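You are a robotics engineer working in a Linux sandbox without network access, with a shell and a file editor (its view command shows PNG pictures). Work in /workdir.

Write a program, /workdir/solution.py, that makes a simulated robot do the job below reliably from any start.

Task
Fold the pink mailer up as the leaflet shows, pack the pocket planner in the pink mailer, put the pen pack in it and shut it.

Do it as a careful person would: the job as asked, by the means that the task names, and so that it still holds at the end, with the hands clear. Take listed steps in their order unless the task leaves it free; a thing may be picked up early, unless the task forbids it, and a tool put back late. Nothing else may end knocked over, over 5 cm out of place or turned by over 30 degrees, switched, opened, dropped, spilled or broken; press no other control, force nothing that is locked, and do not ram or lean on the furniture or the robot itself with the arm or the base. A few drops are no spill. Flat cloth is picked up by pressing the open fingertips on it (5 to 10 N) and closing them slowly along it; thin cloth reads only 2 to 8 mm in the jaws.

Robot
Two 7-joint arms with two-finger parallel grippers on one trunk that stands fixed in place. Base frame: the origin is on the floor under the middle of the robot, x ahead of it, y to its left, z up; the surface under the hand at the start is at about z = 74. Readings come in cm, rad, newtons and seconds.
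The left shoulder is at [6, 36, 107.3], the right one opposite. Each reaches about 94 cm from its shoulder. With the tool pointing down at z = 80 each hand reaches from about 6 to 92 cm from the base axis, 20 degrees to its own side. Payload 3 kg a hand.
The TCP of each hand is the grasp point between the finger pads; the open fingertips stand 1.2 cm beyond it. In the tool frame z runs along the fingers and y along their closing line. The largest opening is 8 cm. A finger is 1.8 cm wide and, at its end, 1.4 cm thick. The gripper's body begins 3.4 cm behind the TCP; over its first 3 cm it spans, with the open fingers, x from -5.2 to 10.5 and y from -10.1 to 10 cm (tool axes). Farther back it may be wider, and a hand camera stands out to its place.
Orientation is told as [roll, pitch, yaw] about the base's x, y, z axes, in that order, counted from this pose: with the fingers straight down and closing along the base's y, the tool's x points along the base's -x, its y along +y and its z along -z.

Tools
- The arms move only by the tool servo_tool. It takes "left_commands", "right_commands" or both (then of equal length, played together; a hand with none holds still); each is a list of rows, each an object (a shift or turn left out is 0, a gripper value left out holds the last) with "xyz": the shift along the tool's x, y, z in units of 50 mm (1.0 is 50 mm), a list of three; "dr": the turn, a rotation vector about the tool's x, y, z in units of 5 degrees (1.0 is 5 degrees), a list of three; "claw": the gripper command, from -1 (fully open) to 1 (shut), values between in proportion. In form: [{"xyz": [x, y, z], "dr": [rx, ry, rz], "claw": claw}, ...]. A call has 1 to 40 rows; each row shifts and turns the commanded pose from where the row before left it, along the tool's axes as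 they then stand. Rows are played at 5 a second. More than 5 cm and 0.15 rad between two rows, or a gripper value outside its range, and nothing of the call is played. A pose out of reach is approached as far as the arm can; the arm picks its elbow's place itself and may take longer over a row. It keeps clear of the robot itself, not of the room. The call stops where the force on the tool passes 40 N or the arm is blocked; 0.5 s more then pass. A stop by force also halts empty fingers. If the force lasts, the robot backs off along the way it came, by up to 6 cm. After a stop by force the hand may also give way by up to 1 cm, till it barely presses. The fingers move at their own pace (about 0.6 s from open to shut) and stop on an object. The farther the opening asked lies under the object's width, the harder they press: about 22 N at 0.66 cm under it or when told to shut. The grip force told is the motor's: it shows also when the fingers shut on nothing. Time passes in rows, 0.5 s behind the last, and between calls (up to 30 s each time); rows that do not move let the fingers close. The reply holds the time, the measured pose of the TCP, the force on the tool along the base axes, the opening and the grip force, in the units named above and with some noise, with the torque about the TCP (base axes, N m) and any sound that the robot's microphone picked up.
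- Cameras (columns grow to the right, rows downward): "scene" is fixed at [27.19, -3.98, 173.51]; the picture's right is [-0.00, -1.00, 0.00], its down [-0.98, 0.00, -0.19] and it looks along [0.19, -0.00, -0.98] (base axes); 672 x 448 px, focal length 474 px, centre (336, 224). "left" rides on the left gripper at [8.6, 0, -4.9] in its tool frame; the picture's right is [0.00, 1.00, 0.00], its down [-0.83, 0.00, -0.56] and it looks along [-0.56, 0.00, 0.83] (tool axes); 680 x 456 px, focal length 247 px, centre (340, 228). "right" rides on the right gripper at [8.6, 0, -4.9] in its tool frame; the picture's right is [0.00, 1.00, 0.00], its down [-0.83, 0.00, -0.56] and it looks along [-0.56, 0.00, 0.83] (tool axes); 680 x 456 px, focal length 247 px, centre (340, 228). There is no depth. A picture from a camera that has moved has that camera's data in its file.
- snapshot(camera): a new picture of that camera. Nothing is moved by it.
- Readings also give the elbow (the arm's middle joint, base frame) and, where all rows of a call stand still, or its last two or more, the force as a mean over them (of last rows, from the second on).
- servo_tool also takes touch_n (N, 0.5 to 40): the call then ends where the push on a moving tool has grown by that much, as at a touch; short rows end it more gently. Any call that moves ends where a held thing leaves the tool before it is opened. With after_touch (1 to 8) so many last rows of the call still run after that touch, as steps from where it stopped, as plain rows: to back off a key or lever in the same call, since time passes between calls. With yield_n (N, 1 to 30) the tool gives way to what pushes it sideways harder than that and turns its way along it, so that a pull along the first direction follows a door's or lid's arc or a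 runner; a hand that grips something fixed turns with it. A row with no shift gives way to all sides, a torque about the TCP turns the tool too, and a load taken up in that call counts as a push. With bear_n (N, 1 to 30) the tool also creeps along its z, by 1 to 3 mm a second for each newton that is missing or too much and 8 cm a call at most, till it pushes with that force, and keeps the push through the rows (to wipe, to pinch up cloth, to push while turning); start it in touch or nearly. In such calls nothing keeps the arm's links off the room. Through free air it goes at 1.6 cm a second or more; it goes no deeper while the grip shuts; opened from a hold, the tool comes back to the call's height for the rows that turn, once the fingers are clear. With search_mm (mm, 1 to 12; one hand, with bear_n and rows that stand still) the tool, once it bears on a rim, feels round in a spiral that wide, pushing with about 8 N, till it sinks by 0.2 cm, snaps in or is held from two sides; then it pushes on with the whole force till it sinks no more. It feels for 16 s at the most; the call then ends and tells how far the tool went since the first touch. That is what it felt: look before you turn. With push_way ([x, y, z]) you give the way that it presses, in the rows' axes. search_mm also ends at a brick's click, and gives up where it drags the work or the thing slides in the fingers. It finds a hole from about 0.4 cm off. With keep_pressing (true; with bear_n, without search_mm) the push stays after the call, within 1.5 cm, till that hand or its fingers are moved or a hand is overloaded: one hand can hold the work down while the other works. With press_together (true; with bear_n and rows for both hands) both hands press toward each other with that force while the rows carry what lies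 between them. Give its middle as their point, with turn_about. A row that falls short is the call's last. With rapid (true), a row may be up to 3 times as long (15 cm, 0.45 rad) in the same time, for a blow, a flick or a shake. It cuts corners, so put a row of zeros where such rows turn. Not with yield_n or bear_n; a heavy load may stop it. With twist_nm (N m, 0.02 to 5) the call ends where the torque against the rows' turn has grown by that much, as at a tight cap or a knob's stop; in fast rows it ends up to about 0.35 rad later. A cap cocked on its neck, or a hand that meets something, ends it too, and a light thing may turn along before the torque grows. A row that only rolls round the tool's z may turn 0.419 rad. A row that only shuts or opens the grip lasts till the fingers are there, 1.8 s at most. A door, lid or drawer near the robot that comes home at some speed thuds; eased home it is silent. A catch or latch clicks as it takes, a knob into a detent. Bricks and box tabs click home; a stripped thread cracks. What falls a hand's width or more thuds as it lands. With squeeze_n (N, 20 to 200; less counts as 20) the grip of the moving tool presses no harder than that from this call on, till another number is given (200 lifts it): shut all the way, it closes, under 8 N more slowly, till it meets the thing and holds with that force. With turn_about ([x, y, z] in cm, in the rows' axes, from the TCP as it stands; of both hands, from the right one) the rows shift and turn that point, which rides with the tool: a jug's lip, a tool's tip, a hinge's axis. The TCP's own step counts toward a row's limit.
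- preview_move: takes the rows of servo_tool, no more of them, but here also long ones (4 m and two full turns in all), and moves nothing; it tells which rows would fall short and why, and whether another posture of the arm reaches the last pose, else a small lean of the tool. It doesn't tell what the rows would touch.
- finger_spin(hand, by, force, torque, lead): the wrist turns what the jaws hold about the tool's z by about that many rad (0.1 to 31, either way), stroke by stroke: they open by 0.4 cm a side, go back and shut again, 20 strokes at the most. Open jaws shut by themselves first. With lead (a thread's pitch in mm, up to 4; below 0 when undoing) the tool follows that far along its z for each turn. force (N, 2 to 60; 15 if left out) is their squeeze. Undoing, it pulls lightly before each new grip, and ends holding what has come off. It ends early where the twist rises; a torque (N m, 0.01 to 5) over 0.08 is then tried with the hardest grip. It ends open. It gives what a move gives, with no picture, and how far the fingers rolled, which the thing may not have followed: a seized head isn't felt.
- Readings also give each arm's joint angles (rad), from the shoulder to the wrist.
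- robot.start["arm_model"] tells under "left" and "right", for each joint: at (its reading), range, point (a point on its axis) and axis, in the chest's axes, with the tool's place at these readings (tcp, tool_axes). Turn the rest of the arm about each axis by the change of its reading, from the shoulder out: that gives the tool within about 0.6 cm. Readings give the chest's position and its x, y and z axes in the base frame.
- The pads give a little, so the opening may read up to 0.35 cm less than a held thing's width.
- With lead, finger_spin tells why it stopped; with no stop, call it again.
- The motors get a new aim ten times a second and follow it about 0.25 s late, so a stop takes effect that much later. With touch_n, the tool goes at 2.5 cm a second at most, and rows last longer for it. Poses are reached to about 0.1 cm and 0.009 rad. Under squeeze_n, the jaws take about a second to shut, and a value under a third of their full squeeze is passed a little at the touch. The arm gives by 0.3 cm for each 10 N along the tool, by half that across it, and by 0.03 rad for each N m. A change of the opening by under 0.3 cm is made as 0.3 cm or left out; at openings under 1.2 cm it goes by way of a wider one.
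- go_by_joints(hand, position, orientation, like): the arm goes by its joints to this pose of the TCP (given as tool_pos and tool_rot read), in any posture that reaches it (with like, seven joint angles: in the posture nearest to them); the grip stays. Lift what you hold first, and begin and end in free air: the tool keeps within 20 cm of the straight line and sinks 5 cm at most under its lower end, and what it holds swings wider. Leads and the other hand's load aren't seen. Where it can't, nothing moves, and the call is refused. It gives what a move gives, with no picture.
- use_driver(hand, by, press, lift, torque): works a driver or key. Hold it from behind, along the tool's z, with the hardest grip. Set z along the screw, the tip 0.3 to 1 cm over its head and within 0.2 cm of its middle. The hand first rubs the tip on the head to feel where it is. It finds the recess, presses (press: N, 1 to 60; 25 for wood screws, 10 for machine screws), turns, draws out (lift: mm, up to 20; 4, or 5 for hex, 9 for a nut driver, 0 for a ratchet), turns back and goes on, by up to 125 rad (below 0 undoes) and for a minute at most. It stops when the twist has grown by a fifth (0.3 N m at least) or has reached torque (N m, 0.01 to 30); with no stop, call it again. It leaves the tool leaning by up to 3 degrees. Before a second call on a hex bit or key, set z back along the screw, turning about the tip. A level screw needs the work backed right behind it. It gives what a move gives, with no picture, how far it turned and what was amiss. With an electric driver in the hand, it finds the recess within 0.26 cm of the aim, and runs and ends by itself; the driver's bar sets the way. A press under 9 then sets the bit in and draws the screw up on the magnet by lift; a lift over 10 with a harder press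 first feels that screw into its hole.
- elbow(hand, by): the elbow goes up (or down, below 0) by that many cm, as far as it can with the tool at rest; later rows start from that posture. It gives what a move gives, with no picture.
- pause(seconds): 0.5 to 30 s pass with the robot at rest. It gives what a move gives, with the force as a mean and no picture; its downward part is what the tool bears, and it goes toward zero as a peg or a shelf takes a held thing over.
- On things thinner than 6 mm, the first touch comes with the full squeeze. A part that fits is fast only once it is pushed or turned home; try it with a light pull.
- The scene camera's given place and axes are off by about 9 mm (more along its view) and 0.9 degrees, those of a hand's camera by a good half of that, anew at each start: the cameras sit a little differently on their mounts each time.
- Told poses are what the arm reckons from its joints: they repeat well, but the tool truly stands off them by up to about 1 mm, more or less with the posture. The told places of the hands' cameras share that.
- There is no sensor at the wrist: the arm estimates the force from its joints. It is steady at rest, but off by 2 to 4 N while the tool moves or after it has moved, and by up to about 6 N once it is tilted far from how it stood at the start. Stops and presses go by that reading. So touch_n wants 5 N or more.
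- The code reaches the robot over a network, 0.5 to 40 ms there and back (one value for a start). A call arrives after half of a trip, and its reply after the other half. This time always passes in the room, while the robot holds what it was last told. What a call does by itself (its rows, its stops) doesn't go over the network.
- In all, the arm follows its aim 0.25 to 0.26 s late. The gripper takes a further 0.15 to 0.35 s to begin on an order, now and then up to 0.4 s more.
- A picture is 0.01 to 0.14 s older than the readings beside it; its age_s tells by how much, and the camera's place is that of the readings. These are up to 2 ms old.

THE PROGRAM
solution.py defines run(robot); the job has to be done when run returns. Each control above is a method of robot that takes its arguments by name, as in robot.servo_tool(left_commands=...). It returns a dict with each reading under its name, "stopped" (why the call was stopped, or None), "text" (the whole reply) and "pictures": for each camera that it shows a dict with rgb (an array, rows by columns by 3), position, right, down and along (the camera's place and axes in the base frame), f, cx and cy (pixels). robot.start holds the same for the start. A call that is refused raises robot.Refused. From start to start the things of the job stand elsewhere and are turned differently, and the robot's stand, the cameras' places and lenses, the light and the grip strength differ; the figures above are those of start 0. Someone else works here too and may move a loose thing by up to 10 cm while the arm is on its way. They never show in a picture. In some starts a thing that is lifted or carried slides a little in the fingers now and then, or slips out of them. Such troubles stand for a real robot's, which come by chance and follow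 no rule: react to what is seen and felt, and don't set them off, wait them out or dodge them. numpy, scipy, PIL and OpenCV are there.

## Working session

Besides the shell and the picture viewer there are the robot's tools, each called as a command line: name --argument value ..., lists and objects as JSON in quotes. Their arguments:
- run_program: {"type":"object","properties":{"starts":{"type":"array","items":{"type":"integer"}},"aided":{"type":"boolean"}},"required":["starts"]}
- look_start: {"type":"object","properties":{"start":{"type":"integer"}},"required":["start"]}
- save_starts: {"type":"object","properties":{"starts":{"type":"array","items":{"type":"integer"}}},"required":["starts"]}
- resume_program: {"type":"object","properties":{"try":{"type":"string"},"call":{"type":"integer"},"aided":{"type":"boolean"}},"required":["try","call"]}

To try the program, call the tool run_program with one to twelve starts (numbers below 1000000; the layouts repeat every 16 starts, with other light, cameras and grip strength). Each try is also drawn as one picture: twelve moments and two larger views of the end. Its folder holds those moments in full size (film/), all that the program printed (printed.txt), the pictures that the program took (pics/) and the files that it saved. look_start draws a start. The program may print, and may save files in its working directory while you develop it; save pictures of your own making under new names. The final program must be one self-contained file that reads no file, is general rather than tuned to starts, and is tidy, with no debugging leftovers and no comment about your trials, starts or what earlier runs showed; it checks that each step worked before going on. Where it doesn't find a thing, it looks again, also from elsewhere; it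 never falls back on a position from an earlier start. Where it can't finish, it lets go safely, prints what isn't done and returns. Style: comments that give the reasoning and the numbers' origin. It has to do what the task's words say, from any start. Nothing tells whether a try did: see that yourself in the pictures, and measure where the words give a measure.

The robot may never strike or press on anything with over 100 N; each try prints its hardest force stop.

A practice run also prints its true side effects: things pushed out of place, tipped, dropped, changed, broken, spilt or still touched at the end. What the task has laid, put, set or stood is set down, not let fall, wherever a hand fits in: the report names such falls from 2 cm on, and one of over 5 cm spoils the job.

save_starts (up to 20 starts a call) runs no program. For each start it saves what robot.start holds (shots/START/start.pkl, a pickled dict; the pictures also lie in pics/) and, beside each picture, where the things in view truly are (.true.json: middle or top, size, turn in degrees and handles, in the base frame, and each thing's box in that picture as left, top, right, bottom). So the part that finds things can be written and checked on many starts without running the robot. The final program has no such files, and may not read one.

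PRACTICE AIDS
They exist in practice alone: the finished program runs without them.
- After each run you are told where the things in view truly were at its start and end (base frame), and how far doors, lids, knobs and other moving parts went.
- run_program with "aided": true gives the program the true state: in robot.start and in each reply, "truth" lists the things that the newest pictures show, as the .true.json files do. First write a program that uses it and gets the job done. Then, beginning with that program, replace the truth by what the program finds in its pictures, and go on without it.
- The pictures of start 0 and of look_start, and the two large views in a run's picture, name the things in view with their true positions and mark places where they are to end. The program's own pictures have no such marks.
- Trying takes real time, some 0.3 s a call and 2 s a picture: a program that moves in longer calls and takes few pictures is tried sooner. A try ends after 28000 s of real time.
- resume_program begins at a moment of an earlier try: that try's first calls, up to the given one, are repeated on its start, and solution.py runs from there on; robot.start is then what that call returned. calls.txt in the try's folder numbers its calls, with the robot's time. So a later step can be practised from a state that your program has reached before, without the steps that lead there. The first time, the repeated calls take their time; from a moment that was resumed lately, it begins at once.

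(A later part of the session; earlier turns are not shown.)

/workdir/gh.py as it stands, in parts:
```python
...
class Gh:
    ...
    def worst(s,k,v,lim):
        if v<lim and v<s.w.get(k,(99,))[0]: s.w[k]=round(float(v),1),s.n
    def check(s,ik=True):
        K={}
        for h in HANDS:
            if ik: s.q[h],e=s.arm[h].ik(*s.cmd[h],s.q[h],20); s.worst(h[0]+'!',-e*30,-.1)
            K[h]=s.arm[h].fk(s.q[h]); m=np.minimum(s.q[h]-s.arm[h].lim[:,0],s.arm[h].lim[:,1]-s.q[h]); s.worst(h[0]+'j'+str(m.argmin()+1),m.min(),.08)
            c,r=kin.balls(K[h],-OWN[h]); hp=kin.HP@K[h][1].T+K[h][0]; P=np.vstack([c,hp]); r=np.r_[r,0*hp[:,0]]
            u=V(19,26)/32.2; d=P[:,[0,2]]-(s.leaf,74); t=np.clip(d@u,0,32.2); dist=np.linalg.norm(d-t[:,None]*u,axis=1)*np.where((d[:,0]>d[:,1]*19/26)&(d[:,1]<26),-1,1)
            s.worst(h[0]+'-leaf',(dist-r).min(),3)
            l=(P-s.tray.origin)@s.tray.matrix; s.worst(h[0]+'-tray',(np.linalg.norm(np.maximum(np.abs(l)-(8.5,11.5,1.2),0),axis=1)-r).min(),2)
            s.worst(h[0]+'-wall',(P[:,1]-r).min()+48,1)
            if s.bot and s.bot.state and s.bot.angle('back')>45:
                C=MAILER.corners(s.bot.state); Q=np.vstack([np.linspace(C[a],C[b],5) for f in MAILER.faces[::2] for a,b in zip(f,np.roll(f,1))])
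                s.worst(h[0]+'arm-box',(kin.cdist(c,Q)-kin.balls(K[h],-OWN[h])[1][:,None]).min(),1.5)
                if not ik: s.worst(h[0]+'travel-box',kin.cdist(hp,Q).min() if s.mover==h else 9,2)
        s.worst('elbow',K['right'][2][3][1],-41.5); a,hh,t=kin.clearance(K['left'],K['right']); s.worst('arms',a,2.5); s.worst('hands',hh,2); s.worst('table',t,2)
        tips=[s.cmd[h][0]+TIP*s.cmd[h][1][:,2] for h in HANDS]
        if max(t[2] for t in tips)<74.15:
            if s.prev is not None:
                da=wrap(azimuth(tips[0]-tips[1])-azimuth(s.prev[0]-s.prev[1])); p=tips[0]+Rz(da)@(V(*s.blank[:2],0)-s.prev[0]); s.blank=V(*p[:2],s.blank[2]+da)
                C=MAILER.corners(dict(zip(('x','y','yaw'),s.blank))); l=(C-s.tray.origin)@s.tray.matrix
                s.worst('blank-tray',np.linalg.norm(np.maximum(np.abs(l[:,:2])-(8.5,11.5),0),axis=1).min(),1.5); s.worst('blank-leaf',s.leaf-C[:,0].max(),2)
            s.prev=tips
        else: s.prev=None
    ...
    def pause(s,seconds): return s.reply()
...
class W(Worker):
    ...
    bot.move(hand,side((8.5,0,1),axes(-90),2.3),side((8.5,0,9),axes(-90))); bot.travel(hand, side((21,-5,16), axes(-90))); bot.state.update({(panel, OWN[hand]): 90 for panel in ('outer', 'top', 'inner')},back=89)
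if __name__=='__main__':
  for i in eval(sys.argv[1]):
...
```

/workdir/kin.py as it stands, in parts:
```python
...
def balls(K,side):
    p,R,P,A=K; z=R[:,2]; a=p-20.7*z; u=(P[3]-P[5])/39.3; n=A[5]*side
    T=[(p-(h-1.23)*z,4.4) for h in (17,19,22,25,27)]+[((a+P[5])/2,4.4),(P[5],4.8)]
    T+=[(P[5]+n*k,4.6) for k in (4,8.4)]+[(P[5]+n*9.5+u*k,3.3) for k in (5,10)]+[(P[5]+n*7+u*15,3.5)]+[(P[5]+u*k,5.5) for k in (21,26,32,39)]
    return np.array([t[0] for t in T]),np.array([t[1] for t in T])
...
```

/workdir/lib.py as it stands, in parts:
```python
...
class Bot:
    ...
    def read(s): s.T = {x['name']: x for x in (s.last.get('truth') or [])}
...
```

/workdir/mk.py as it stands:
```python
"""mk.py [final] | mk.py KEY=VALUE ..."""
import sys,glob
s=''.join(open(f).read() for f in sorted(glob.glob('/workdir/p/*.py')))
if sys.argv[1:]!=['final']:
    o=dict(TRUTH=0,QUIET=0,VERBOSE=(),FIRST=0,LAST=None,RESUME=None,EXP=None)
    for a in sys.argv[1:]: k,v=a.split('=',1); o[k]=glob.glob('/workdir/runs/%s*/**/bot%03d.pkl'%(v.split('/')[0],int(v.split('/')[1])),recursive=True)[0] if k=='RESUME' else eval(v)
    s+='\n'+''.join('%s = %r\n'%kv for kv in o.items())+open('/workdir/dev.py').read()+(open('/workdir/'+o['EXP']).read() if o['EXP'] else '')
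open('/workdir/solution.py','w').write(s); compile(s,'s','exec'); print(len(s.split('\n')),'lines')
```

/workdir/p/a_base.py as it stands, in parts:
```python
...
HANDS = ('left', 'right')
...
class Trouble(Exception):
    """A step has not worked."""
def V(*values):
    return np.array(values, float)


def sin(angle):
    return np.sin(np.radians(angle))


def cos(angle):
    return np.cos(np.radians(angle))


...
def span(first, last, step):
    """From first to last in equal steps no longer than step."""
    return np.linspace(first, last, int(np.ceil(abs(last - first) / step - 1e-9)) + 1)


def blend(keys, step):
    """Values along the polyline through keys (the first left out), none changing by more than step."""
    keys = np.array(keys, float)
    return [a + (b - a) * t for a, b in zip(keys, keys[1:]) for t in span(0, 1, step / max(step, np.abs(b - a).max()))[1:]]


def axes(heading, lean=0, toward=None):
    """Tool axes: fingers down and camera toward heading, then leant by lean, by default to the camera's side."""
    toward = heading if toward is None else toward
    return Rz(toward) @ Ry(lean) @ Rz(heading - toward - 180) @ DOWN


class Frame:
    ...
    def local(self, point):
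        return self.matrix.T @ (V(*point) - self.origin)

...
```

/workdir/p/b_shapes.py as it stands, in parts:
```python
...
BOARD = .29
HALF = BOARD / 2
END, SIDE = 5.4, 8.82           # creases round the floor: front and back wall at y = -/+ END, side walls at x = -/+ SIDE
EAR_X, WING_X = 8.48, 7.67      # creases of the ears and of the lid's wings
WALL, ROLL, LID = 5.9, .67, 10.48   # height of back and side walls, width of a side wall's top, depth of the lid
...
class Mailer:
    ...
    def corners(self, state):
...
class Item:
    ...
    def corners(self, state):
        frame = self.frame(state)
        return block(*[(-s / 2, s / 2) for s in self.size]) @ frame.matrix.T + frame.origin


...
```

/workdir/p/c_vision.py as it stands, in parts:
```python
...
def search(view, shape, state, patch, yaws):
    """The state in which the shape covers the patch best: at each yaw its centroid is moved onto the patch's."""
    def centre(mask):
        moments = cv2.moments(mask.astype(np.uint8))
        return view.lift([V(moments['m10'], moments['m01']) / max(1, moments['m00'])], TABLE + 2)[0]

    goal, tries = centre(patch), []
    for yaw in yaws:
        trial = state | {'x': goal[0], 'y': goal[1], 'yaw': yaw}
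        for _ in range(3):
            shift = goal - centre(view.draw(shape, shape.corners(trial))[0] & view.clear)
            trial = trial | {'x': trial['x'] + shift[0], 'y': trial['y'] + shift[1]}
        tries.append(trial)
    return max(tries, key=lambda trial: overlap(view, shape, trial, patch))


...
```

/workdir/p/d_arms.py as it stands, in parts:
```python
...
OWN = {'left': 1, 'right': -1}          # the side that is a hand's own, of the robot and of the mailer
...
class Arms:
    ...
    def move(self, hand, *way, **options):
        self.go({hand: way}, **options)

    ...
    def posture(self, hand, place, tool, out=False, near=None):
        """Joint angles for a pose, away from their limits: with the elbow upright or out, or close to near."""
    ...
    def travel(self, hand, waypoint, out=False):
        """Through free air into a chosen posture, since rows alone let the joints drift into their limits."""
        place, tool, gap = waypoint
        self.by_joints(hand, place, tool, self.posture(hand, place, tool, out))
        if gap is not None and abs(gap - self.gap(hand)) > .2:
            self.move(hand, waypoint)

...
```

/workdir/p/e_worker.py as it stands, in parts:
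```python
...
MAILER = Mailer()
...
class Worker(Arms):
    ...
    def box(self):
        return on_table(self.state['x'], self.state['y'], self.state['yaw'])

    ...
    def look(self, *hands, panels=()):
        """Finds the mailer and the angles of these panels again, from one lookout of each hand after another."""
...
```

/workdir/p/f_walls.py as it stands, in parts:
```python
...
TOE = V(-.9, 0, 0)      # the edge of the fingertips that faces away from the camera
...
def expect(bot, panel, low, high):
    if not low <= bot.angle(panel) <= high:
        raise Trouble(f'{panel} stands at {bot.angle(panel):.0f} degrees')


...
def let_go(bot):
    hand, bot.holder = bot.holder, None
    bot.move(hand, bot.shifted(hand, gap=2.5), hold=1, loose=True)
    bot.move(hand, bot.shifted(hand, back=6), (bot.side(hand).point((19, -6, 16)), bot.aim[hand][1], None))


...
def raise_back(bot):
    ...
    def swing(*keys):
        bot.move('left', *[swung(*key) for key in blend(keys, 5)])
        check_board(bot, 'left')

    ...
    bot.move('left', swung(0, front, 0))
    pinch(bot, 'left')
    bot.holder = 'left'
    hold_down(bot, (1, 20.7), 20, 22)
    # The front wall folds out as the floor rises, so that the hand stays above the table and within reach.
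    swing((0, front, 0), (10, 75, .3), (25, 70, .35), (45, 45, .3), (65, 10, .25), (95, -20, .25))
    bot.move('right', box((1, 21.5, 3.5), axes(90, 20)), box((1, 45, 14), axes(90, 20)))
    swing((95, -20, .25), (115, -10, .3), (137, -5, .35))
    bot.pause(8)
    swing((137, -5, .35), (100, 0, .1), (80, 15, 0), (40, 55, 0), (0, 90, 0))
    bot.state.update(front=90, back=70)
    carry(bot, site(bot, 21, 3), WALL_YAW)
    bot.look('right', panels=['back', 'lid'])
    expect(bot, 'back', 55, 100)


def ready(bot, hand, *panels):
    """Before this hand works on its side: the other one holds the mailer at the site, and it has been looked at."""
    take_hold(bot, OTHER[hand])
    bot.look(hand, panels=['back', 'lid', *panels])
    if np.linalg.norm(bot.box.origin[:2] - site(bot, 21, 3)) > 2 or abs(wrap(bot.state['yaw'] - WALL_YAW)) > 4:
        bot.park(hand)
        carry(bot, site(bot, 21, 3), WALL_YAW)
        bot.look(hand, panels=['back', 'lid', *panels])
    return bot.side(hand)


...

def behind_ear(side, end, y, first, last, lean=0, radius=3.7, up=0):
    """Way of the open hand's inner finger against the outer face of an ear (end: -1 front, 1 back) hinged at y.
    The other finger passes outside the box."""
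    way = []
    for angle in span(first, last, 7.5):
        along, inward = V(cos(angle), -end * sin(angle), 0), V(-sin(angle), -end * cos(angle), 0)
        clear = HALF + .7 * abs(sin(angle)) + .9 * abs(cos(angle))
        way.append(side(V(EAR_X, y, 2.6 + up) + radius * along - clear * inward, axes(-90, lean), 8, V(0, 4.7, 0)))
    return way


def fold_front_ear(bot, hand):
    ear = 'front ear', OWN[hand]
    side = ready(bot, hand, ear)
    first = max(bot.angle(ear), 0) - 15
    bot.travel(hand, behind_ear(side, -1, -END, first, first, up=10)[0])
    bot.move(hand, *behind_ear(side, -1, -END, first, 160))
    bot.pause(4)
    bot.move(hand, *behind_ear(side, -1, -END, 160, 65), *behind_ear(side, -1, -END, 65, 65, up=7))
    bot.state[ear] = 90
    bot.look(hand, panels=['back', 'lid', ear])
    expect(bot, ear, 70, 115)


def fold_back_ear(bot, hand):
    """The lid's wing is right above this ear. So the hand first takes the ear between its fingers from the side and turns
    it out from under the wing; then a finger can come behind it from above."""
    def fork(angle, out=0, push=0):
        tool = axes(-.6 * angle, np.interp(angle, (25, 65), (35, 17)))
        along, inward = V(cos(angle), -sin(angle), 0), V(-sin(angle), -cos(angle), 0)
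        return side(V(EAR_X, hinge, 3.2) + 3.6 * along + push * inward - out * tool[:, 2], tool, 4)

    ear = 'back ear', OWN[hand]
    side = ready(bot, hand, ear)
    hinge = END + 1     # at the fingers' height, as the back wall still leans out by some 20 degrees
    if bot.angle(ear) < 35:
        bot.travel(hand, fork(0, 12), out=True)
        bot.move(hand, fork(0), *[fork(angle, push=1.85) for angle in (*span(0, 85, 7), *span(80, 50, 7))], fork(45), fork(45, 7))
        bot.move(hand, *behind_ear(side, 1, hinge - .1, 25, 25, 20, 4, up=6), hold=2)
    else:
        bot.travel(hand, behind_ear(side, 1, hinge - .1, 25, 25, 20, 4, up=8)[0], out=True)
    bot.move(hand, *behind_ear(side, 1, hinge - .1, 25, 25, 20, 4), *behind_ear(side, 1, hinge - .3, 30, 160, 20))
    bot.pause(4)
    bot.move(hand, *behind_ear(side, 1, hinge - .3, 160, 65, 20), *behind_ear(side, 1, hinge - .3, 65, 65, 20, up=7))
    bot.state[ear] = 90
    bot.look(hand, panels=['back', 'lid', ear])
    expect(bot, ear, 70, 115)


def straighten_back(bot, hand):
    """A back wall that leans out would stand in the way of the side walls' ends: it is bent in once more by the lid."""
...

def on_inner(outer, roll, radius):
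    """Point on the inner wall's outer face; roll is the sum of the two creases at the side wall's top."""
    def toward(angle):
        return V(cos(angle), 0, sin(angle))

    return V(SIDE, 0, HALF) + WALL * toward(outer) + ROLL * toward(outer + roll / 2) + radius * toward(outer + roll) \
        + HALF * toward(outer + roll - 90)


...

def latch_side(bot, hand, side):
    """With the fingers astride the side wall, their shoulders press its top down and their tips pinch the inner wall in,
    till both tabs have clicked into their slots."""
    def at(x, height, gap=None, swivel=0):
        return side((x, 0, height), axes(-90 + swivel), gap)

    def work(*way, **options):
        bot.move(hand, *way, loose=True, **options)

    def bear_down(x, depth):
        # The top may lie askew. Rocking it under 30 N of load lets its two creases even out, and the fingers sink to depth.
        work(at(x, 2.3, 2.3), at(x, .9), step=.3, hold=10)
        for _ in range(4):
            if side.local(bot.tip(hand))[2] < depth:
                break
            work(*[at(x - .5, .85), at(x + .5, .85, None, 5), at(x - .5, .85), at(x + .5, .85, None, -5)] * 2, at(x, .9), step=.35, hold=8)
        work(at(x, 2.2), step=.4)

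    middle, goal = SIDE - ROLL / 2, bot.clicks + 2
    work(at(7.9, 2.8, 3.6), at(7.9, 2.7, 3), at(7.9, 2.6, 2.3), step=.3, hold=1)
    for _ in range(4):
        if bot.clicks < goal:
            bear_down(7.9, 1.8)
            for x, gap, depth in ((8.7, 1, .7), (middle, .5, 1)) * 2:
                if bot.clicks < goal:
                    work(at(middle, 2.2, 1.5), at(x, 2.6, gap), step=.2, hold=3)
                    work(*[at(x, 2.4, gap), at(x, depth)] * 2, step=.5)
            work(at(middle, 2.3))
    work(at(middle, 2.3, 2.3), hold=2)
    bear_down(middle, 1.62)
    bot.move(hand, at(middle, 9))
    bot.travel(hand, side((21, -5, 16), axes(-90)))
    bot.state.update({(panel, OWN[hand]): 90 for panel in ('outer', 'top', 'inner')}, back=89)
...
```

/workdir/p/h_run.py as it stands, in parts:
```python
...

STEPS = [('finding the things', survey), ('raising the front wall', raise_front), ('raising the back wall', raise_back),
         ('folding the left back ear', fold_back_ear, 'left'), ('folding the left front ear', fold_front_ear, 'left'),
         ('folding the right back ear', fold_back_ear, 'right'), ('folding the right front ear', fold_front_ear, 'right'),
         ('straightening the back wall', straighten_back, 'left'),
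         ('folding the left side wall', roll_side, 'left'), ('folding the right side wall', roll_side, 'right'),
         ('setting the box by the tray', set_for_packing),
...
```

```bash
cd /workdir; python - <<'E'
s=open('p/f_walls.py').read()
s=s.replace("    bot.pause(8)\n    swing((137","    bot.pause(2)\n    swing((137")
s=s.replace('''def ready(bot, hand, *panels):''','''def crease_walls(bot):
    """Both walls still lean out, and so the corners of their ears would stick up and jam the side walls. The right hand
    pins the mailer by its flat side, and the left one pushes each wall far enough over to stay upright."""
    def pinning(up):
        return bot.side('right')((18.5, 0, BOARD + .9 * sin(10) + up), axes(0, 10), 6)

    def behind_back(angle, radius, lean=25):
        return bot.box((0, END + radius * cos(angle) + HALF * sin(angle), HALF + radius * sin(angle) - HALF * cos(angle)), axes(90, lean), 6, TOE)

    bot.travel('right', pinning(12), out=True)
    bot.move('right', pinning(.8))
    bot.move('right', pinning(-.6), step=.4)
    if bot.holder:
        let_go(bot)
    # At first the hand's body pushes the lid; the fingers take over low down before the lid's own crease would give.
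    beside = bot.box((25, 18, 12), axes(90, 25), 6)
    bot.travel('left', beside)
    keys = blend([(90, 7.5, 25), (105, 7.5, 25), (130, 5.5, 22), (BACK_MAX, 5, 12)], 5)
    bot.move('left', bot.box((0, 18, 8), axes(90, 25)))
    bot.move('left', *[behind_back(*key) for key in keys], step=1.5, hold=10)
    bot.move('left', *[behind_back(*key) for key in keys[::-1]], bot.box((0, 14, 8), axes(90, 25)), step=1)
    bot.move('left', beside)
    bot.travel('left', bot.box((22, -8, 14), axes(-90, 10)))
    bot.move('left', bot.box((0, -12, 14), axes(-90, 10)), *behind_front(bot, 20, FRONT_MAX, 10), hold=10)
    bot.move('left', *behind_front(bot, FRONT_MAX, 70, 10), bot.box((0, -9, 14), axes(-90, 10)), bot.box((22, -8, 16), axes(-90, 10)))
    bot.move('right', pinning(1.5), pinning(12), step=2)
    bot.state.update(front=88, back=88)
    bot.look(*HANDS, panels=['front', 'back', 'lid'])
    expect(bot, 'front', 78, 105)
    expect(bot, 'back', 83, 100)


BACK_MAX, FRONT_MAX = 154, 156


def behind_front(bot, first, last, lean):
    way = []
    for angle in span(first, last, 5):
        radius, below = (5.75, 1.2) if angle < 90 - lean else (4.55, 0)
        way.append(bot.box((0, -END - radius * cos(angle) - HALF * sin(angle) + below * sin(lean),
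                            HALF + radius * sin(angle) - HALF * cos(angle) - below * cos(lean)), axes(-90, lean), 6, TOE))
    return way


def ready(bot, hand, *panels):''')
i=s.index("def fold_back_ear"); j=s.index("def on_inner")
s=s[:i]+'''def fold_back_ear(bot, hand):
    """The lid's wing is right above this ear. So the hand first reaches in from the side and draws the ear out from under
    the wing; then a finger can come behind it from above."""
    def hook(angle, out=0):
        radius, gap, tool = np.interp(angle, (0, 40), (3, 3.8)), np.interp(angle, (0, 60), (7, 3)), axes(0, 35)
        place = V(EAR_X + radius * cos(angle) + HALF * sin(angle), hinge - radius * sin(angle) + HALF * cos(angle), 3.4)
        return side(place - out * tool[:, 2], tool, gap, TOE - V(0, gap / 2, 0))

    ear = 'back ear', OWN[hand]
    side = ready(bot, hand, ear)
    hinge = END + 3 / np.tan(np.radians(bot.angle('back')))     # at the fingers' height
    if bot.angle(ear) < 35:
        bot.travel(hand, hook(-14, 12), out=True)
        bot.move(hand, *[hook(angle) for angle in (*span(-14, 77, 7), *span(70, 20, 7))], hook(20, 7))
        bot.move(hand, *behind_ear(side, 1, hinge, 20, 20, 30, up=7), hold=2)
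    else:
        bot.travel(hand, behind_ear(side, 1, hinge, 20, 20, 30, up=8)[0], out=True)
    bot.move(hand, *behind_ear(side, 1, hinge, 20, 160, 30))
    bot.pause(2)
    bot.move(hand, *behind_ear(side, 1, hinge, 160, 65, 30), *behind_ear(side, 1, hinge, 65, 65, 30, up=7))
    bot.state[ear] = 90
    bot.look(hand, panels=['back', 'lid', ear])
    expect(bot, ear, 70, 115)


'''+s[j:]
i=s.index("def latch_side")
s=s[:i]+'''def latch_side(bot, hand, side):
    """With the fingers astride the side wall, they pinch the inner wall in and the palm presses the top down, till both
    tabs have clicked into their slots."""
    def at(x, height, gap=None):
        return side((x, 0, height), axes(-90), gap)

    def work(*way, **options):
        bot.move(hand, *way, loose=True, **options)

    middle, goal = SIDE - ROLL / 2, bot.clicks + 2
    work(at(7.9, 2.8, 3.6), at(7.9, 2.7, 3), at(7.9, 2.6, 2.3), step=.3, hold=1)
    for _ in range(6):
        work(at(8.3, 2.2, 1.5), at(middle, 2.2, .9), step=.15, hold=4)
        work(at(middle, .7), step=.3, hold=5)
        work(at(middle, .7, 1.6), hold=3)
        work(at(middle, .6), hold=3)
        work(at(middle, 2.3, 2.3), step=.4)
        if bot.clicks >= goal:
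            break
    bot.move(hand, at(middle, 9))
    bot.travel(hand, side((21, -5, 16), axes(-90)))
    bot.state.update({(panel, OWN[hand]): 90 for panel in ('outer', 'top', 'inner')}, back=89)
    if bot.clicks < goal:
        raise Trouble('the tabs have not clicked')
'''
open('p/f_walls.py','w').write(s)
s=open('p/h_run.py').read()
s=s.replace("         ('straightening the back wall', straighten_back, 'left'),\n","").replace("raise_back),\n","raise_back),\n         ('creasing the walls', crease_walls),\n")
open('p/h_run.py','w').write(s)
E
python gh.py "[0,13,4,10]" 9
```

```text
0 raising the front wall 14-49 r-tray:0.1@21 blank-leaf:2@23 lj4:0@25
0 creasing the walls 67-91 lj4:0@80 lj5:0@77 larm-box:-2.3@79 lj3:0@78 l!:-3.4@79 l-leaf:1.3@83
0 folding the left front ear 106-113 larm-box:-0.9@111
0 folding the right back ear 113-130 elbow:-41.7@120
0 folding the right front ear 130-135 rarm-box:-0.1@133
0 folding the left side wall 135-155 hands:1.7@152 ltravel-box:0.7@155
0 calls 155
13 raising the front wall 14-64 arms:2.1@55
13 creasing the walls 81-104 lj5:0@90 larm-box:-2.3@92 lj3:0@91 l!:-3.8@91
13 folding the left front ear 119-126 larm-box:-1@123
13 folding the right back ear 126-143 r-wall:0.9@133 elbow:-41.7@135
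13 folding the right front ear 143-148 rarm-box:0.1@147
13 folding the left side wall 148-168 hands:1.7@165 ltravel-box:0.7@168
13 calls 168
4 raising the front wall 15-51 arms:2.1@42
4 creasing the walls 68-91 lj5:0@77 larm-box:-2.3@79 lj3:0@78 l!:-3.8@78
4 folding the left front ear 106-113 larm-box:-1@110
4 folding the right back ear 113-130 r-wall:0.9@120 elbow:-41.8@120
4 folding the right front ear 130-135 rarm-box:0.1@134
4 folding the left side wall 135-155 hands:1.7@152 ltravel-box:0.7@155
4 calls 155
10 raising the front wall 14-52 blank-tray:1.3@25 arms:2.1@43
10 creasing the walls 70-93 lj5:0@79 larm-box:-2.3@81 lj3:0@80 l!:-3.8@80
10 folding the left front ear 108-115 larm-box:-1@112
10 folding the right back ear 115-132 r-wall:0.9@122 elbow:-41.7@124
10 folding the right front ear 132-137 rarm-box:0.1@136
10 folding the left side wall 137-157 hands:1.7@154 ltravel-box:0.7@157
10 calls 157
```

```bash
cd /workdir; sed -n 1,33p kin.py | cut -c1-260; python - <<'E'
s=open('gh.py').read()
s=s.replace("s.worst(h[0]+'arm-box',(kin.cdist(c,Q)-kin.balls(K[h],-OWN[h])[1][:,None]).min(),1.5)","D=kin.cdist(c,Q)-kin.balls(K[h],-OWN[h])[1][:,None]; a_,b_=np.unravel_index(D.argmin(),D.shape); s.worst(h[0]+'arm-box',D.min(),1.5)\n                if D.min()<0 and 'V' in sys.argv: print('   ',s.n,h,'ball',a_,s.bot.box.local(c[a_]),'pt',s.bot.box.local(Q[b_]),'%.1f'%D.min(),s.q[h])")
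open('gh.py','w').write(s)
E
python gh.py "[0]" 6 V | cut -c1-150 | awk 'NR%3==0'
```

```text
import numpy as np, pickle
from scipy.spatial.transform import Rotation as Rot
_M = pickle.load(open('/workdir/shots/1/start.pkl','rb'))['arm_model']
def _rot(a,t):
    K=np.array([[0,-a[2],a[1]],[a[2],0,-a[0]],[-a[1],a[0],0]]); return np.eye(3)+np.sin(t)*K+(1-np.cos(t))*K@K
class Arm:
    def __init__(s,h):
        m=_M[h]; s.q0=np.array(m['at']); s.lim=np.array(m["range"]); s.lim[3,0]=.55; s.P=np.array(m['point'])+(0,0,107.3); s.A=np.array(m['axis']); s.A/=np.linalg.norm(s.A,axis=1)[:,None]
        s.t=np.array(m['tcp'])+(0,0,107.3); s.R=np.array(m['tool_axes']).T; u,_,v=np.linalg.svd(s.R); s.R=u@v
    def fk(s,q):
        R=np.eye(3); t=np.zeros(3); P=[];A=[]
        for i in range(7):
            P.append(R@s.P[i]+t); A.append(R@s.A[i]); r=_rot(s.A[i],q[i]-s.q0[i]); t=t+R@(s.P[i]-r@s.P[i]); R=R@r
        return R@s.t+t,R@s.R,np.array(P),np.array(A)
    def ik(s,p,R,q=None,n=60):
        q=(s.q0 if q is None else q).copy()
        for _ in range(n):
            t,Rc,P,A=s.fk(q); e=np.r_[(p-t)/30,Rot.from_matrix(R@Rc.T).as_rotvec()]
            if np.abs(e).max()<2e-4: break
            J=np.vstack([np.cross(A,t-P).T/30,A.T]); free=np.ones(7)
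            for k in range(3):
                Jf=J*free; dq=Jf.T@np.linalg.solve(Jf@Jf.T+1e-4*np.eye(6),e); bad=((q>=s.lim[:,1]-1e-6)&(dq>0))|((q<=s.lim[:,0]+1e-6)&(dq<0))
                if not bad.any(): break
                free[bad]=0
            q=np.clip(q+dq*min(1,.25/max(1e-9,np.abs(dq).max())),*s.lim.T)
        return q,np.abs(e).max()
from scipy.spatial.distance import cdist
def balls(K,side):
    p,R,P,A=K; z=R[:,2]; a=p-20.7*z; u=(P[3]-P[5])/39.3; n=A[5]*side
    T=[(p-(h-1.23)*z,4.4) for h in (17,19,22,25,27)]+[((a+P[5])/2,4.4),(P[5],4.8)]
    T+=[(P[5]+n*k,4.6) for k in (4,8.4)]+[(P[5]+n*9.5+u*k,3.3) for k in (5,10)]+[(P[5]+n*7+u*15,3.5)]+[(P[5]+u*k,5.5) for k in (21,26,32,39)]
    return np.array([t[0] for t in T]),np.array([t[1] for t in T])
def _grid(x,y,h): return [(a,b,1.23-c) for a in x for b in y for c in h]
    78 left ball 0 [ 0.  12.9 22.7] pt [-0.  12.7 20.6] -2.3 [-2.  -0.5  2.6  2.2  2.8 -0.2 -1.9]
    78 left ball 1 [-0.  10.3 22.3] pt [-0.  12.7 20.6] -1.5 [-2.2 -0.6  2.8  2.1  2.8 -0.3 -2. ]
    78 left ball 2 [-0.6  9.8 23.1] pt [-0.  12.7 20.6] -0.5 [-2.3 -0.7  2.9  2.   2.9 -0.3 -2.1]
    79 left ball 1 [-0.   9.1 21.6] pt [-0.  12.7 20.6] -0.7 [-2.3 -0.6  2.9  2.   2.9 -0.3 -2.1]
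    79 left ball 0 [-0.  11.6 22.5] pt [-0.  12.7 20.6] -2.2 [-2.  -0.5  2.6  2.1  2.8 -0.2 -2. ]
0 creasing the walls 67-91 lj4:0@80 lj5:0@77 larm-box:-2.3@79 lj3:0@78 l!:-3.4@79 l-leaf:1.3@83
    111 left ball 8 [ 5.7  8.4 24.5] pt [ 5.1  6.  21.8] -0.9 [ 0.1  0.5  0.1  2.4 -0.1  0.3 -2.7]
0 calls 113
```

```bash
cd /workdir; python - <<'E'
s=open('p/f_walls.py').read()
i=s.index("def behind_ear"); j=s.index("def fold_front_ear")
s=s[:i]+'''def behind_ear(side, end, y, first, last, up=0):
    """Way of the open hand's inner finger against the outer face of an ear (end: -1 front, 1 back) hinged at y.
    The other finger passes outside the box. The hand leans so that its wrist clears the lid, or its body the wing."""
    tool, way = axes(-90, 30) if end > 0 else axes(-90, 10, 0), []
    for angle in span(first, last, 7.5):
        along, inward = V(cos(angle), -end * sin(angle), 0), V(-sin(angle), -end * cos(angle), 0)
        clear = HALF + .7 * abs(sin(angle)) + .9 * abs(cos(angle))
        way.append(side(V(EAR_X, y, 2.8 + up) + 3.7 * along - clear * inward, tool, 8, V(0, 4.7, 0)))
    return way


'''+s[j:]
s=s.replace("20, 20, 30, up","20, 20, up").replace("20, 160, 30)","20, 160)").replace("160, 65, 30)","160, 65)").replace("65, 65, 30, up","65, 65, up").replace("    bot.pause(4)\n    bot.move(hand, *behind_ear(side, -1","    bot.pause(2)\n    bot.move(hand, *behind_ear(side, -1")
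s=s.replace('''    beside = bot.box((25, 18, 12), axes(90, 25), 6)
    bot.travel('left', beside)
''','''    beside = bot.box((0, 18, 25), axes(90, 12), 6)
    bot.travel('left', bot.box((14, 4, 27), axes(45), 6))
    bot.travel('left', beside)
''')
s=s.replace("""    bot.move('left', beside)
    bot.travel('left', bot.box((22, -8, 14), axes(-90, 10)))
    bot.move('left', bot.box((0, -12, 14), axes(-90, 10)), *""","""    bot.move('left', bot.box((0, 14, 27), axes(90, 12)))
    bot.travel('left', bot.box((0, -12, 25), axes(-90, 10)))
    bot.move('left', *""")
open('p/f_walls.py','w').write(s)
E
python gh.py "[0,13]" 8 V | cut -c1-150
```

```text
0 raising the front wall 14-49 r-tray:0.1@21 blank-leaf:2@23 lj4:0@25
    79 left ball 0 [-0.  15.6 22.8] pt [-0.  12.7 20.6] -0.7 [ 1.5  0.5 -1.1  2.6 -1.2 -0.1  1.9]
    79 left ball 0 [ 0.  12.9 22.7] pt [-0.  12.7 20.6] -2.3 [ 1.4  0.4 -0.9  2.5 -1.2 -0.1  1.8]
    79 left ball 0 [ 0.  11.6 22.5] pt [-0.  12.7 20.6] -2.2 [ 1.3  0.4 -0.9  2.5 -1.2 -0.1  1.8]
    79 left ball 0 [ 0.  10.4 21.5] pt [-0.  12.7 20.6] -1.9 [ 1.2  0.5 -0.8  2.5 -1.1 -0.1  1.7]
    79 left ball 1 [ 0.  10.3 22.3] pt [-0.  12.7 20.6] -1.5 [ 1.1  0.5 -0.7  2.5 -1.1 -0.1  1.7]
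    79 left ball 1 [ 0.   9.  21.6] pt [-0.  12.7 20.6] -0.6 [ 0.8  0.5 -0.5  2.4 -1.  -0.   1.6]
    79 left ball 7 [ 8.  13.4 22.6] pt [ 6.2 12.6 20.3] -1.6 [ 0.6  0.4 -0.2  2.4 -0.9  0.   1.4]
    79 left ball 7 [ 7.  13.  22.3] pt [ 6.2 12.6 20.3] -2.4 [ 0.4  0.5 -0.   2.4 -0.8  0.1  1.2]
    80 left ball 7 [ 7.  13.  22.3] pt [ 6.2 12.6 20.3] -2.4 [ 0.4  0.5 -0.   2.4 -0.8  0.1  1.2]
    80 left ball 7 [ 8.  13.3 22.6] pt [ 6.2 12.6 20.3] -1.5 [ 0.6  0.4 -0.2  2.4 -0.9  0.   1.4]
    80 left ball 1 [ 0.   9.  21.6] pt [-0.  12.7 20.6] -0.6 [ 0.8  0.5 -0.5  2.4 -1.1 -0.   1.6]
    80 left ball 1 [ 0.  10.3 22.3] pt [-0.  12.7 20.6] -1.5 [ 1.   0.5 -0.7  2.4 -1.2 -0.1  1.8]
    80 left ball 0 [ 0.  10.4 21.5] pt [-0.  12.7 20.6] -1.9 [ 1.1  0.4 -0.7  2.5 -1.2 -0.1  1.8]
    80 left ball 0 [ 0.  11.6 22.5] pt [-0.  12.7 20.6] -2.2 [ 1.2  0.4 -0.8  2.5 -1.3 -0.1  1.9]
    80 left ball 0 [ 0.  12.9 22.7] pt [-0.  12.7 20.6] -2.3 [ 1.3  0.4 -0.9  2.5 -1.3 -0.1  2. ]
    80 left ball 0 [ 0.  14.7 22.8] pt [-0.  12.7 20.6] -1.3 [ 1.4  0.4 -0.9  2.5 -1.4 -0.1  2. ]
0 creasing the walls 67-93 lj7:0@78 larm-box:-2.4@79 l-leaf:0.9@85
    112 left ball 8 [ 7.9  7.9 24.8] pt [ 6.2  6.  21.5] -0.5 [-0.2  0.5  0.3  2.4  0.1  0.2 -3. ]
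    112 left ball 8 [ 7.4  7.2 24.7] pt [ 6.2  6.  21.5] -1.0 [-0.2  0.5  0.3  2.4  0.1  0.2 -3. ]
    113 left ball 8 [ 7.4  7.2 24.7] pt [ 6.2  6.  21.5] -1.0 [-0.2  0.5  0.3  2.4  0.1  0.2 -3. ]
    113 left ball 8 [ 7.9  7.9 24.8] pt [ 6.2  6.  21.5] -0.5 [-0.2  0.5  0.3  2.4  0.1  0.2 -3. ]
0 folding the left front ear 108-115 larm-box:-1@112
0 folding the right back ear 115-132 elbow:-41.7@122
0 folding the right front ear 132-137 rarm-box:0.1@136
0 calls 137
13 raising the front wall 14-64 arms:2.1@55
    92 left ball 0 [ 0.  15.6 22.8] pt [-0.  12.7 20.6] -0.7 [ 1.4  0.4 -1.   2.6 -1.2 -0.1  1.9]
    92 left ball 0 [ 0.  12.9 22.7] pt [-0.  12.7 20.6] -2.3 [ 1.2  0.4 -0.9  2.5 -1.1 -0.1  1.8]
    92 left ball 0 [ 0.  11.6 22.5] pt [-0.  12.7 20.6] -2.2 [ 1.2  0.4 -0.8  2.5 -1.1 -0.1  1.7]
    92 left ball 0 [ 0.  10.4 21.5] pt [-0.  12.7 20.6] -1.9 [ 1.1  0.5 -0.7  2.5 -1.1 -0.1  1.7]
    92 left ball 1 [-0.  10.3 22.3] pt [-0.  12.7 20.6] -1.5 [ 1.   0.5 -0.6  2.4 -1.  -0.1  1.6]
    92 left ball 7 [ 8.6 14.2 22.9] pt [ 6.2 12.6 20.3] -0.7 [ 0.8  0.5 -0.4  2.4 -1.  -0.   1.5]
    92 left ball 7 [ 7.7 13.9 22.5] pt [ 6.2 12.6 20.3] -1.7 [ 0.5  0.5 -0.2  2.4 -0.8  0.1  1.3]
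    92 left ball 7 [ 6.6 13.3 22.3] pt [ 6.2 12.6 20.3] -2.5 [ 0.4  0.5 -0.   2.4 -0.7  0.1  1.2]
    93 left ball 7 [ 6.6 13.3 22.3] pt [ 6.2 12.6 20.3] -2.5 [ 0.4  0.5 -0.   2.4 -0.7  0.1  1.2]
    93 left ball 7 [ 7.7 13.8 22.5] pt [ 6.2 12.6 20.3] -1.7 [ 0.5  0.5 -0.2  2.4 -0.9  0.1  1.3]
    93 left ball 7 [ 8.7 14.  22.9] pt [ 6.2 12.6 20.3] -0.7 [ 0.8  0.5 -0.4  2.4 -1.  -0.   1.5]
    93 left ball 1 [ 0.  10.3 22.3] pt [-0.  12.7 20.6] -1.5 [ 0.9  0.5 -0.6  2.4 -1.1 -0.1  1.7]
    93 left ball 0 [-0.  10.4 21.5] pt [-0.  12.7 20.6] -1.9 [ 1.   0.4 -0.7  2.4 -1.2 -0.1  1.7]
    93 left ball 0 [-0.  11.6 22.5] pt [-0.  12.7 20.6] -2.2 [ 1.1  0.4 -0.7  2.5 -1.2 -0.1  1.8]
    93 left ball 0 [-0.  12.9 22.7] pt [-0.  12.7 20.6] -2.3 [ 1.2  0.4 -0.8  2.5 -1.3 -0.1  1.9]
    93 left ball 0 [ 0.  14.7 22.8] pt [-0.  12.7 20.6] -1.3 [ 1.3  0.4 -0.9  2.5 -1.3 -0.1  2. ]
13 creasing the walls 81-106 lj7:0@91 larm-box:-2.5@92
    125 left ball 8 [ 8.   7.9 24.7] pt [ 6.2  6.  21.5] -0.4 [-0.2  0.5  0.3  2.4  0.   0.3 -3. ]
    125 left ball 8 [ 7.4  7.3 24.7] pt [ 6.2  6.  21.5] -1.0 [-0.2  0.5  0.3  2.3  0.   0.3 -2.9]
    126 left ball 8 [ 7.4  7.3 24.7] pt [ 6.2  6.  21.5] -1.0 [-0.2  0.5  0.3  2.3  0.   0.3 -2.9]
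    126 left ball 8 [ 8.   7.9 24.7] pt [ 6.2  6.  21.5] -0.4 [-0.2  0.5  0.3  2.4  0.   0.3 -3. ]
13 folding the left front ear 121-128 larm-box:-1@125
13 folding the right back ear 128-145 r-wall:0.9@135 elbow:-41.7@137
13 folding the right front ear 145-150 rarm-box:0@148
13 calls 150
```

```bash
cd /workdir; cat > o5.py <<'E'
import sys; sys.argv=['x']; exec(open('gh.py').read().split("if __name__")[0])
G=Gh(0); bot=W(G)
for hand in HANDS:
  for lean,toward in ((0,0),(15,0),(25,0),(15,-90),(25,-90),(20,-45),(12,90),(20,45)):
    for out in (False,True):
      res=[];qs=[]
      for X,Y in ((55,15),(52,19)):
        bot.state=dict(x=X,y=Y,yaw=97,front=90,back=91); side=bot.side(hand); C=MAILER.corners(bot.state); Q=np.vstack([np.linspace(C[a],C[b],9) for f in MAILER.faces[::2] for a,b in zip(f,np.roll(f,1))])
        q=None
        for angle in span(-15,160,25):
            along,inward=V(cos(angle),sin(angle),0),V(-sin(angle),cos(angle),0)
            p,R,_=side(V(EAR_X,-END,3.2)+3.7*along-1.2*inward,axes(-90,lean,toward),8,V(0,4.7,0))
            if q is None: q=bot.posture(hand,p,R,out)
            q,e=G.arm[hand].ik(p,R,q); c,r=kin.balls(G.arm[hand].fk(q),-OWN[hand]); res.append(((kin.cdist(c,Q)-r[:,None]).min(),e*30,np.minimum(q-G.arm[hand].lim[:,0],G.arm[hand].lim[:,1]-q).min()))
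      res=np.array(res); print(hand,lean,toward,out,'clear %.1f err %.1f margin %.2f'%(res[:,0].min(),res[:,1].max(),res[:,2].min()))
E
python o5.py
```

```text
left 0 0 False clear 0.3 err 0.0 margin 0.54
left 0 0 True clear 3.6 err 0.0 margin 0.65
left 15 0 False clear 1.2 err 0.0 margin 0.53
left 15 0 True clear 4.3 err 0.0 margin 0.61
left 25 0 False clear 3.3 err 0.0 margin 0.56
left 25 0 True clear 4.7 err 0.0 margin 0.57
left 15 -90 False clear 1.2 err 0.0 margin 0.67
left 15 -90 True clear 3.7 err 0.0 margin 0.54
left 25 -90 False clear 4.0 err 0.0 margin 0.65
left 25 -90 True clear 5.6 err 0.0 margin 0.46
left 20 -45 False clear 2.3 err 0.0 margin 0.56
left 20 -45 True clear 4.3 err 0.0 margin 0.64
left 12 90 False clear 0.7 err 0.0 margin 0.44
left 12 90 True clear 0.7 err 0.0 margin 0.58
left 20 45 False clear 1.2 err 0.0 margin 0.37
left 20 45 True clear 1.2 err 0.0 margin 0.62
right 0 0 False clear 1.4 err 0.0 margin 0.91
right 0 0 True clear 3.6 err 0.0 margin 0.43
right 15 0 False clear 1.4 err 0.0 margin 0.71
right 15 0 True clear 4.3 err 0.0 margin 0.52
right 25 0 False clear 3.0 err 0.0 margin 0.65
right 25 0 True clear 4.8 err 0.0 margin 0.56
right 15 -90 False clear 1.5 err 0.0 margin 0.77
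right 15 -90 True clear 4.1 err 0.0 margin 0.37
right 25 -90 False clear 4.0 err 0.0 margin 0.47
right 25 -90 True clear 5.5 err 0.0 margin 0.33
right 20 -45 False clear 2.4 err 0.0 margin 0.68
right 20 -45 True clear 5.8 err 0.0 margin 0.42
right 12 90 False clear 0.7 err 0.0 margin 0.91
right 12 90 True clear 0.7 err 0.0 margin 0.59
right 20 45 False clear 1.2 err 0.0 margin 0.63
right 20 45 True clear 1.2 err 0.0 margin 0.58
```

```bash
cd /workdir; python - <<'E'
s=open('p/f_walls.py').read()
s=s.replace("axes(-90, 30) if end > 0 else axes(-90, 10, 0), []","axes(-90, 30 * (end > 0)), []").replace("The hand leans so that its wrist clears the lid, or its body the wing.","At the back, the hand leans away from the wing.")
s=s.replace("first, first, up=10)[0])","first, first, up=10)[0], out=True)")
open('p/f_walls.py','w').write(s)
d=open('dev.py').read()
d=d.replace("for _ in range(3)","for _ in range(3)")
d+='''if ONCE:
    def stand_back(bot): raise SystemError('first trouble')
'''
open('dev.py','w').write(d)
m=open('mk.py').read(); open('mk.py','w').write(m.replace("EXP=None","EXP=None,ONCE=0"))
E
python gh.py "[0]" 8 | tail -4; python mk.py TRUTH=1 QUIET=1 "VERBOSE=('creasing the walls','side wall')" FIRST=2 LAST=18 ONCE=1 RESUME=079_start13/110
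```

```text
0 raising the front wall 14-49 r-tray:0.1@21 blank-leaf:2@23 lj4:0@25
0 creasing the walls 67-93 lj7:0@78 larm-box:-2.4@79 l-leaf:0.9@85
0 folding the right back ear 113-130 elbow:-41.7@120
0 calls 135
1354 lines
```

resume_program --try "079_start13" --call 110 --aided true

```text
start 13: the program ran to its end; ended at 293 s after 47 calls; force stops 0; side effects: none; picture: runs/088_start13/film.png
truly, at the start (base frame, cm): pink mailer middle [60.6, 17.1, 74.1], turned -110.0 degrees; pocket planner middle [56.0, -29.6, 75.2], turned -71.0 degrees; pink mailer inside top [61.0, 17.0, 74.3], turned -110.0 degrees; pen pack middle [65.3, -26.7, 75.2], turned -76.0 degrees; pink mailer front wall middle [52.8, 19.9, 74.1], turned to 0.0 degrees (shut 90.0, open 0.0); order tray middle [60.6, -28.2, 74.5], turned -73.0 degrees; pink mailer right front ear middle [49.3, 9.6, 74.1], turned to -0.0 degrees (shut 90.0, open 0.0); pink mailer left front ear middle [56.5, 30.1, 74.1], turned to -0.0 degrees (shut 90.0, open 0.0); pink mailer right outer wall middle [56.7, 6.0, 74.1], turned to -0.0 degrees (shut 90.0, open 0.0); pink mailer left outer wall middle [64.6, 28.3, 74.1], turned to -0.0 degrees (shut 90.0, open 0.0); pink mailer back wall middle [68.5, 14.3, 74.1], turned to -0.0 degrees (shut 90.0, open 0.0); pink mailer right wall top middle [55.6, 2.9, 74.1], turned to 0.0 degrees (shut 90.0, open 0.0); pink mailer left wall top middle [65.7, 31.3, 74.1], turned to 0.0 degrees (shut 90.0, open 0.0); pink mailer right back ear middle [64.8, 4.1, 74.1], turned to 0.0 degrees (shut 90.0, open 0.0); pink mailer left back ear middle [72.0, 24.6, 74.1], turned to 0.0 degrees (shut 90.0, open 0.0); pink mailer right inner wall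 middle [54.5, -0.1, 74.1], turned to 0.0 degrees (shut 90.0, open 0.0)
truly, at the end (base frame, cm): pink mailer middle [67.6, 9.3, 74.2], turned 60.0 degrees; pocket planner middle [56.0, -29.6, 75.2], turned -71.0 degrees; pink mailer inside top [67.2, 9.5, 74.3], turned 60.0 degrees; pen pack middle [65.3, -26.7, 75.2], turned -76.0 degrees; pink mailer right lid wing middle [59.0, 25.8, 78.4], turned to -1.3 degrees (shut 90.0, open 0.0); pink mailer left front ear middle [68.7, -3.9, 75.8], turned to 0.1 degrees (shut 90.0, open 0.0); pink mailer left wall top middle [59.9, -3.7, 74.2], turned to 0.0 degrees (shut 90.0, open 0.0); pink mailer left outer wall middle [61.6, -0.8, 74.2], turned to -0.0 degrees (shut 90.0, open 0.0); pink mailer tuck flap middle [47.9, 20.9, 79.2], turned to -51.8 degrees (shut 90.0, open 0.0); pink mailer left inner wall middle [58.3, -6.5, 74.2], turned to -0.0 degrees (shut 90.0, open 0.0); pink mailer left back ear middle [55.2, 4.0, 75.3], turned to 1.2 degrees (shut 90.0, open 0.0); pink mailer lid middle [54.0, 17.3, 78.4], turned to -0.3 degrees (shut 90.0, open 0.0); pink mailer left lid wing middle [49.0, 8.8, 78.5], turned to 0.1 degrees (shut 90.0, open 0.0); pink mailer front wall middle [74.2, 5.4, 75.9], turned to 36.9 degrees (shut 90.0, open 0.0); pink mailer right back ear middle [66.2, 22.8, 75.2], turned to -0.8 degrees (shut 90.0, open 0.0); pink mailer back wall middle [60.6, 13.5, 75.3], turned to 22.8 degrees (shut 90.0, open 0.0)
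truly, parts that move: pink mailer front wall turns from 90 (shut) to 0 (open) degrees: 0 at the start, -19.5 to 89.4 on the way, 36.9 at the end; pink mailer right front ear turns from 90 (shut) to 0 (open) degrees: -0 at the start, -0 to 0.1 on the way, 0.1 at the end; pink mailer left front ear turns from 90 (shut) to 0 (open) degrees: -0 at the start, -0 to 0.1 on the way, 0.1 at the end; pink mailer right outer wall turns from 90 (shut) to 0 (open) degrees: -0 at the start, -1.1 to 0.8 on the way, 0.3 at the end; pink mailer left outer wall turns from 90 (shut) to 0 (open) degrees: -0 at the start, -0.5 to 3 on the way, -0 at the end; pink mailer back wall turns from 90 (shut) to 0 (open) degrees: -0 at the start, -0 to 136.7 on the way, 22.8 at the end; pink mailer right wall top turns from 90 (shut) to 0 (open) degrees: 0 at the start, 0 to 0 on the way, -0 at the end; pink mailer left wall top turns from 90 (shut) to 0 (open) degrees: 0 at the start, -0.1 to 0.2 on the way, 0 at the end
raising the back wall #111-130 F=89 B=64
   #132 L[5.0 -5.5 2.7] F[-1 -1 4] g0.27 R[-18.5 -0.0 12.5] F[-2 -0 -0] g5.98 M[0.0 0.0 0.2] 0 t0 
   #133 L[5.1 -5.5 2.7] F[-2 -1 3] g0.27 R[-18.5 0.0 1.2] F[-2 -2 1] g5.98 M[0.0 0.0 0.2] 0 t0 
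   #134 L[5.0 -5.5 2.7] F[-1 -2 3] g0.27 R[-18.5 0.0 0.5] F[-5 3 15] g5.98 M[0.0 0.0 0.2] 0 t0 
   #135 L[5.1 -5.5 2.7] F[-1 -2 2] g2.52 R[-18.4 0.0 0.5] F[-4 2 16] g5.98 M[0.1 0.1 0.3] 0 t1 F=73
   #136 L[18.7 -5.9 14.8] F[-2 -0 2] g2.48 R[-18.3 -0.0 0.5] F[-2 -0 15] g5.98 M[0.2 0.7 0.2] 2 t0 F=38
   #138 L[14.0 4.0 27.0] F[-1 -1 -1] g5.98 R[-18.3 -0.0 0.5] F[-2 -0 15] g5.98 M[0.2 0.7 0.2] 2 t0 
   #140 L[0.2 18.1 8.3] F[5 4 10] g5.98 R[-18.6 -0.3 0.5] F[-6 -6 12] g5.98 M[-1.6 -4.1 0.6] -9 t3 B=46 O-=3 L=-4
   #141 L[0.0 1.9 2.3] F[1 -1 0] g5.98 R[-18.4 -0.2 0.5] F[-1 -3 13] g5.95 M[-7.0 -12.0 0.2] -38 t0 B=80 O-=-0 L=0 T=-68
   #142 L[0.0 14.1 8.0] F[0 -2 2] g5.98 R[-18.4 -0.2 0.5] F[-1 -3 12] g5.95 M[-7.0 -12.0 0.2] -38 t0 B=72 T=-55
   #143 L[0.1 14.1 27.1] F[0 0 1] g5.98 R[-18.4 -0.2 0.5] F[-1 -3 13] g5.98 M[-7.0 -12.0 0.2] -38 t0 
   #147 L[0.0 -2.2 2.1] F[2 -3 3] g5.98 R[-18.4 -0.1 0.5] F[-2 -2 13] g5.98 M[-7.0 -11.9 0.2] -37 t0 B=11 T=-48
   #148 L[0.0 -2.2 2.1] F[2 -3 3] g5.98 R[-18.4 -0.1 0.5] F[-1 -2 13] g5.98 M[-7.0 -11.9 0.2] -37 t0 
   #149 L[22.0 -8.0 16.1] F[0 -0 1] g5.98 R[-18.4 -0.1 0.5] F[-3 -2 13] g5.98 M[-7.0 -11.9 0.2] -37 t0 B=22 T=-52
   #150 L[22.0 -8.0 15.9] F[-1 0 3] g5.98 R[-18.6 0.1 12.4] F[-0 -1 -2] g5.98 M[-7.1 -11.9 0.2] -37 t0 
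   #153 L[18.2 -4.6 27.5] F[1 0 0] g7.96 R[-18.5 0.1 12.4] F[0 -1 -1] g5.98 M[-7.1 -11.9 0.2] -37 t0 
   #155 L[18.2 -4.6 27.5] F[1 -0 -0] g7.96 R[-18.1 -4.6 27.5] F[-1 1 1] g7.99 M[-7.1 -11.9 0.2] -37 t0 
creasing the walls #131-157 
Trouble while creasing the walls: front stands at 37 degrees.
```

```bash
cd /workdir; python - <<'E'
s=open('p/f_walls.py').read()
s=s.replace("    bot.pause(2)\n    swing((137","    bot.pause(8)\n    swing((137")
i=s.index("def crease_walls"); j=s.index("def ready")
s=s[:i]+'''def crease_walls(bot):
    """Both walls still lean out, and so the corners of their ears would stick up and jam the side walls. The right hand
    pins the mailer by its flat side, and the left one pushes each wall far enough over to stay upright."""
    def pinning(up):
        return bot.side('right')((18.5, 0, BOARD + .9 * sin(10) + up), axes(0, 10), 7)

    def pushing(end, y, z, lean):
        return bot.box((-2.5, end * y, z), axes(90 * end, lean), 6, TOE)

    def behind(end, angle, radius, lean):
        # While the front wall lies flatter than the finger leans, the finger's side takes it by the edge.
        below = 1.2 * (angle < 90 - lean and end < 0)
        return pushing(end, END + (radius + below) * cos(angle) + HALF * sin(angle) - below * sin(lean),
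                       HALF + (radius + below) * sin(angle) - HALF * cos(angle) - below * cos(lean), lean)

    bot.travel('right', pinning(12), out=True)
    bot.move('right', pinning(.8))
    bot.move('right', pinning(-1.05), step=.4)
    if bot.holder:
        let_go(bot)
    # At first the hand's body pushes the lid; the fingers take over low down before the lid's own crease would give.
    clear = END + 21.7 * cos(min(bot.angle('back'), 85)) + 3.8
    bot.travel('left', bot.box((14, 4, 27), axes(45), 6))
    bot.travel('left', pushing(1, clear, 24, 25))
    bot.move('left', pushing(1, clear, 8, 25))
    way = [behind(1, *key) for key in blend([(85, 7.5, 25), (105, 7.5, 25), (130, 5.5, 22), (BACK_MAX, 5, 12)], 5)]
    bot.move('left', *way, step=1.5)
    bot.pause(5)
    bot.move('left', *way[::-1], pushing(1, 12, 8, 25), step=1)
    bot.move('left', pushing(1, 12, 26, 25))
    bot.travel('left', pushing(-1, 11, 25, 10))
    bot.move('left', *[behind(-1, angle, 4.55, 10) for angle in span(20, FRONT_MAX, 5)])
    bot.pause(5)
    bot.move('left', *[behind(-1, angle, 4.55, 10) for angle in span(FRONT_MAX, 70, 5)], pushing(-1, 9, 14, 10), bot.box((22, -8, 16), axes(-90, 10)))
    bot.move('right', pinning(1.5), pinning(12), step=2)
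    bot.state.update(front=88, back=88)
    bot.look(*HANDS, panels=['front', 'back', 'lid'])
    expect(bot, 'front', 78, 105)
    expect(bot, 'back', 83, 100)


BACK_MAX, FRONT_MAX = 154, 156


'''+s[j:]
open('p/f_walls.py','w').write(s)
E
python gh.py "[0,13]" 4 | tail -4; python mk.py TRUTH=1 QUIET=1 "VERBOSE=('creasing the walls','side wall')" FIRST=2 LAST=18 ONCE=1 RESUME=079_start13/110
```

```text
0 calls 91
13 raising the front wall 14-64 arms:2.1@55
13 creasing the walls 81-104 lj7:0@91 larm-box:-2.4@93
13 calls 104
1353 lines
```

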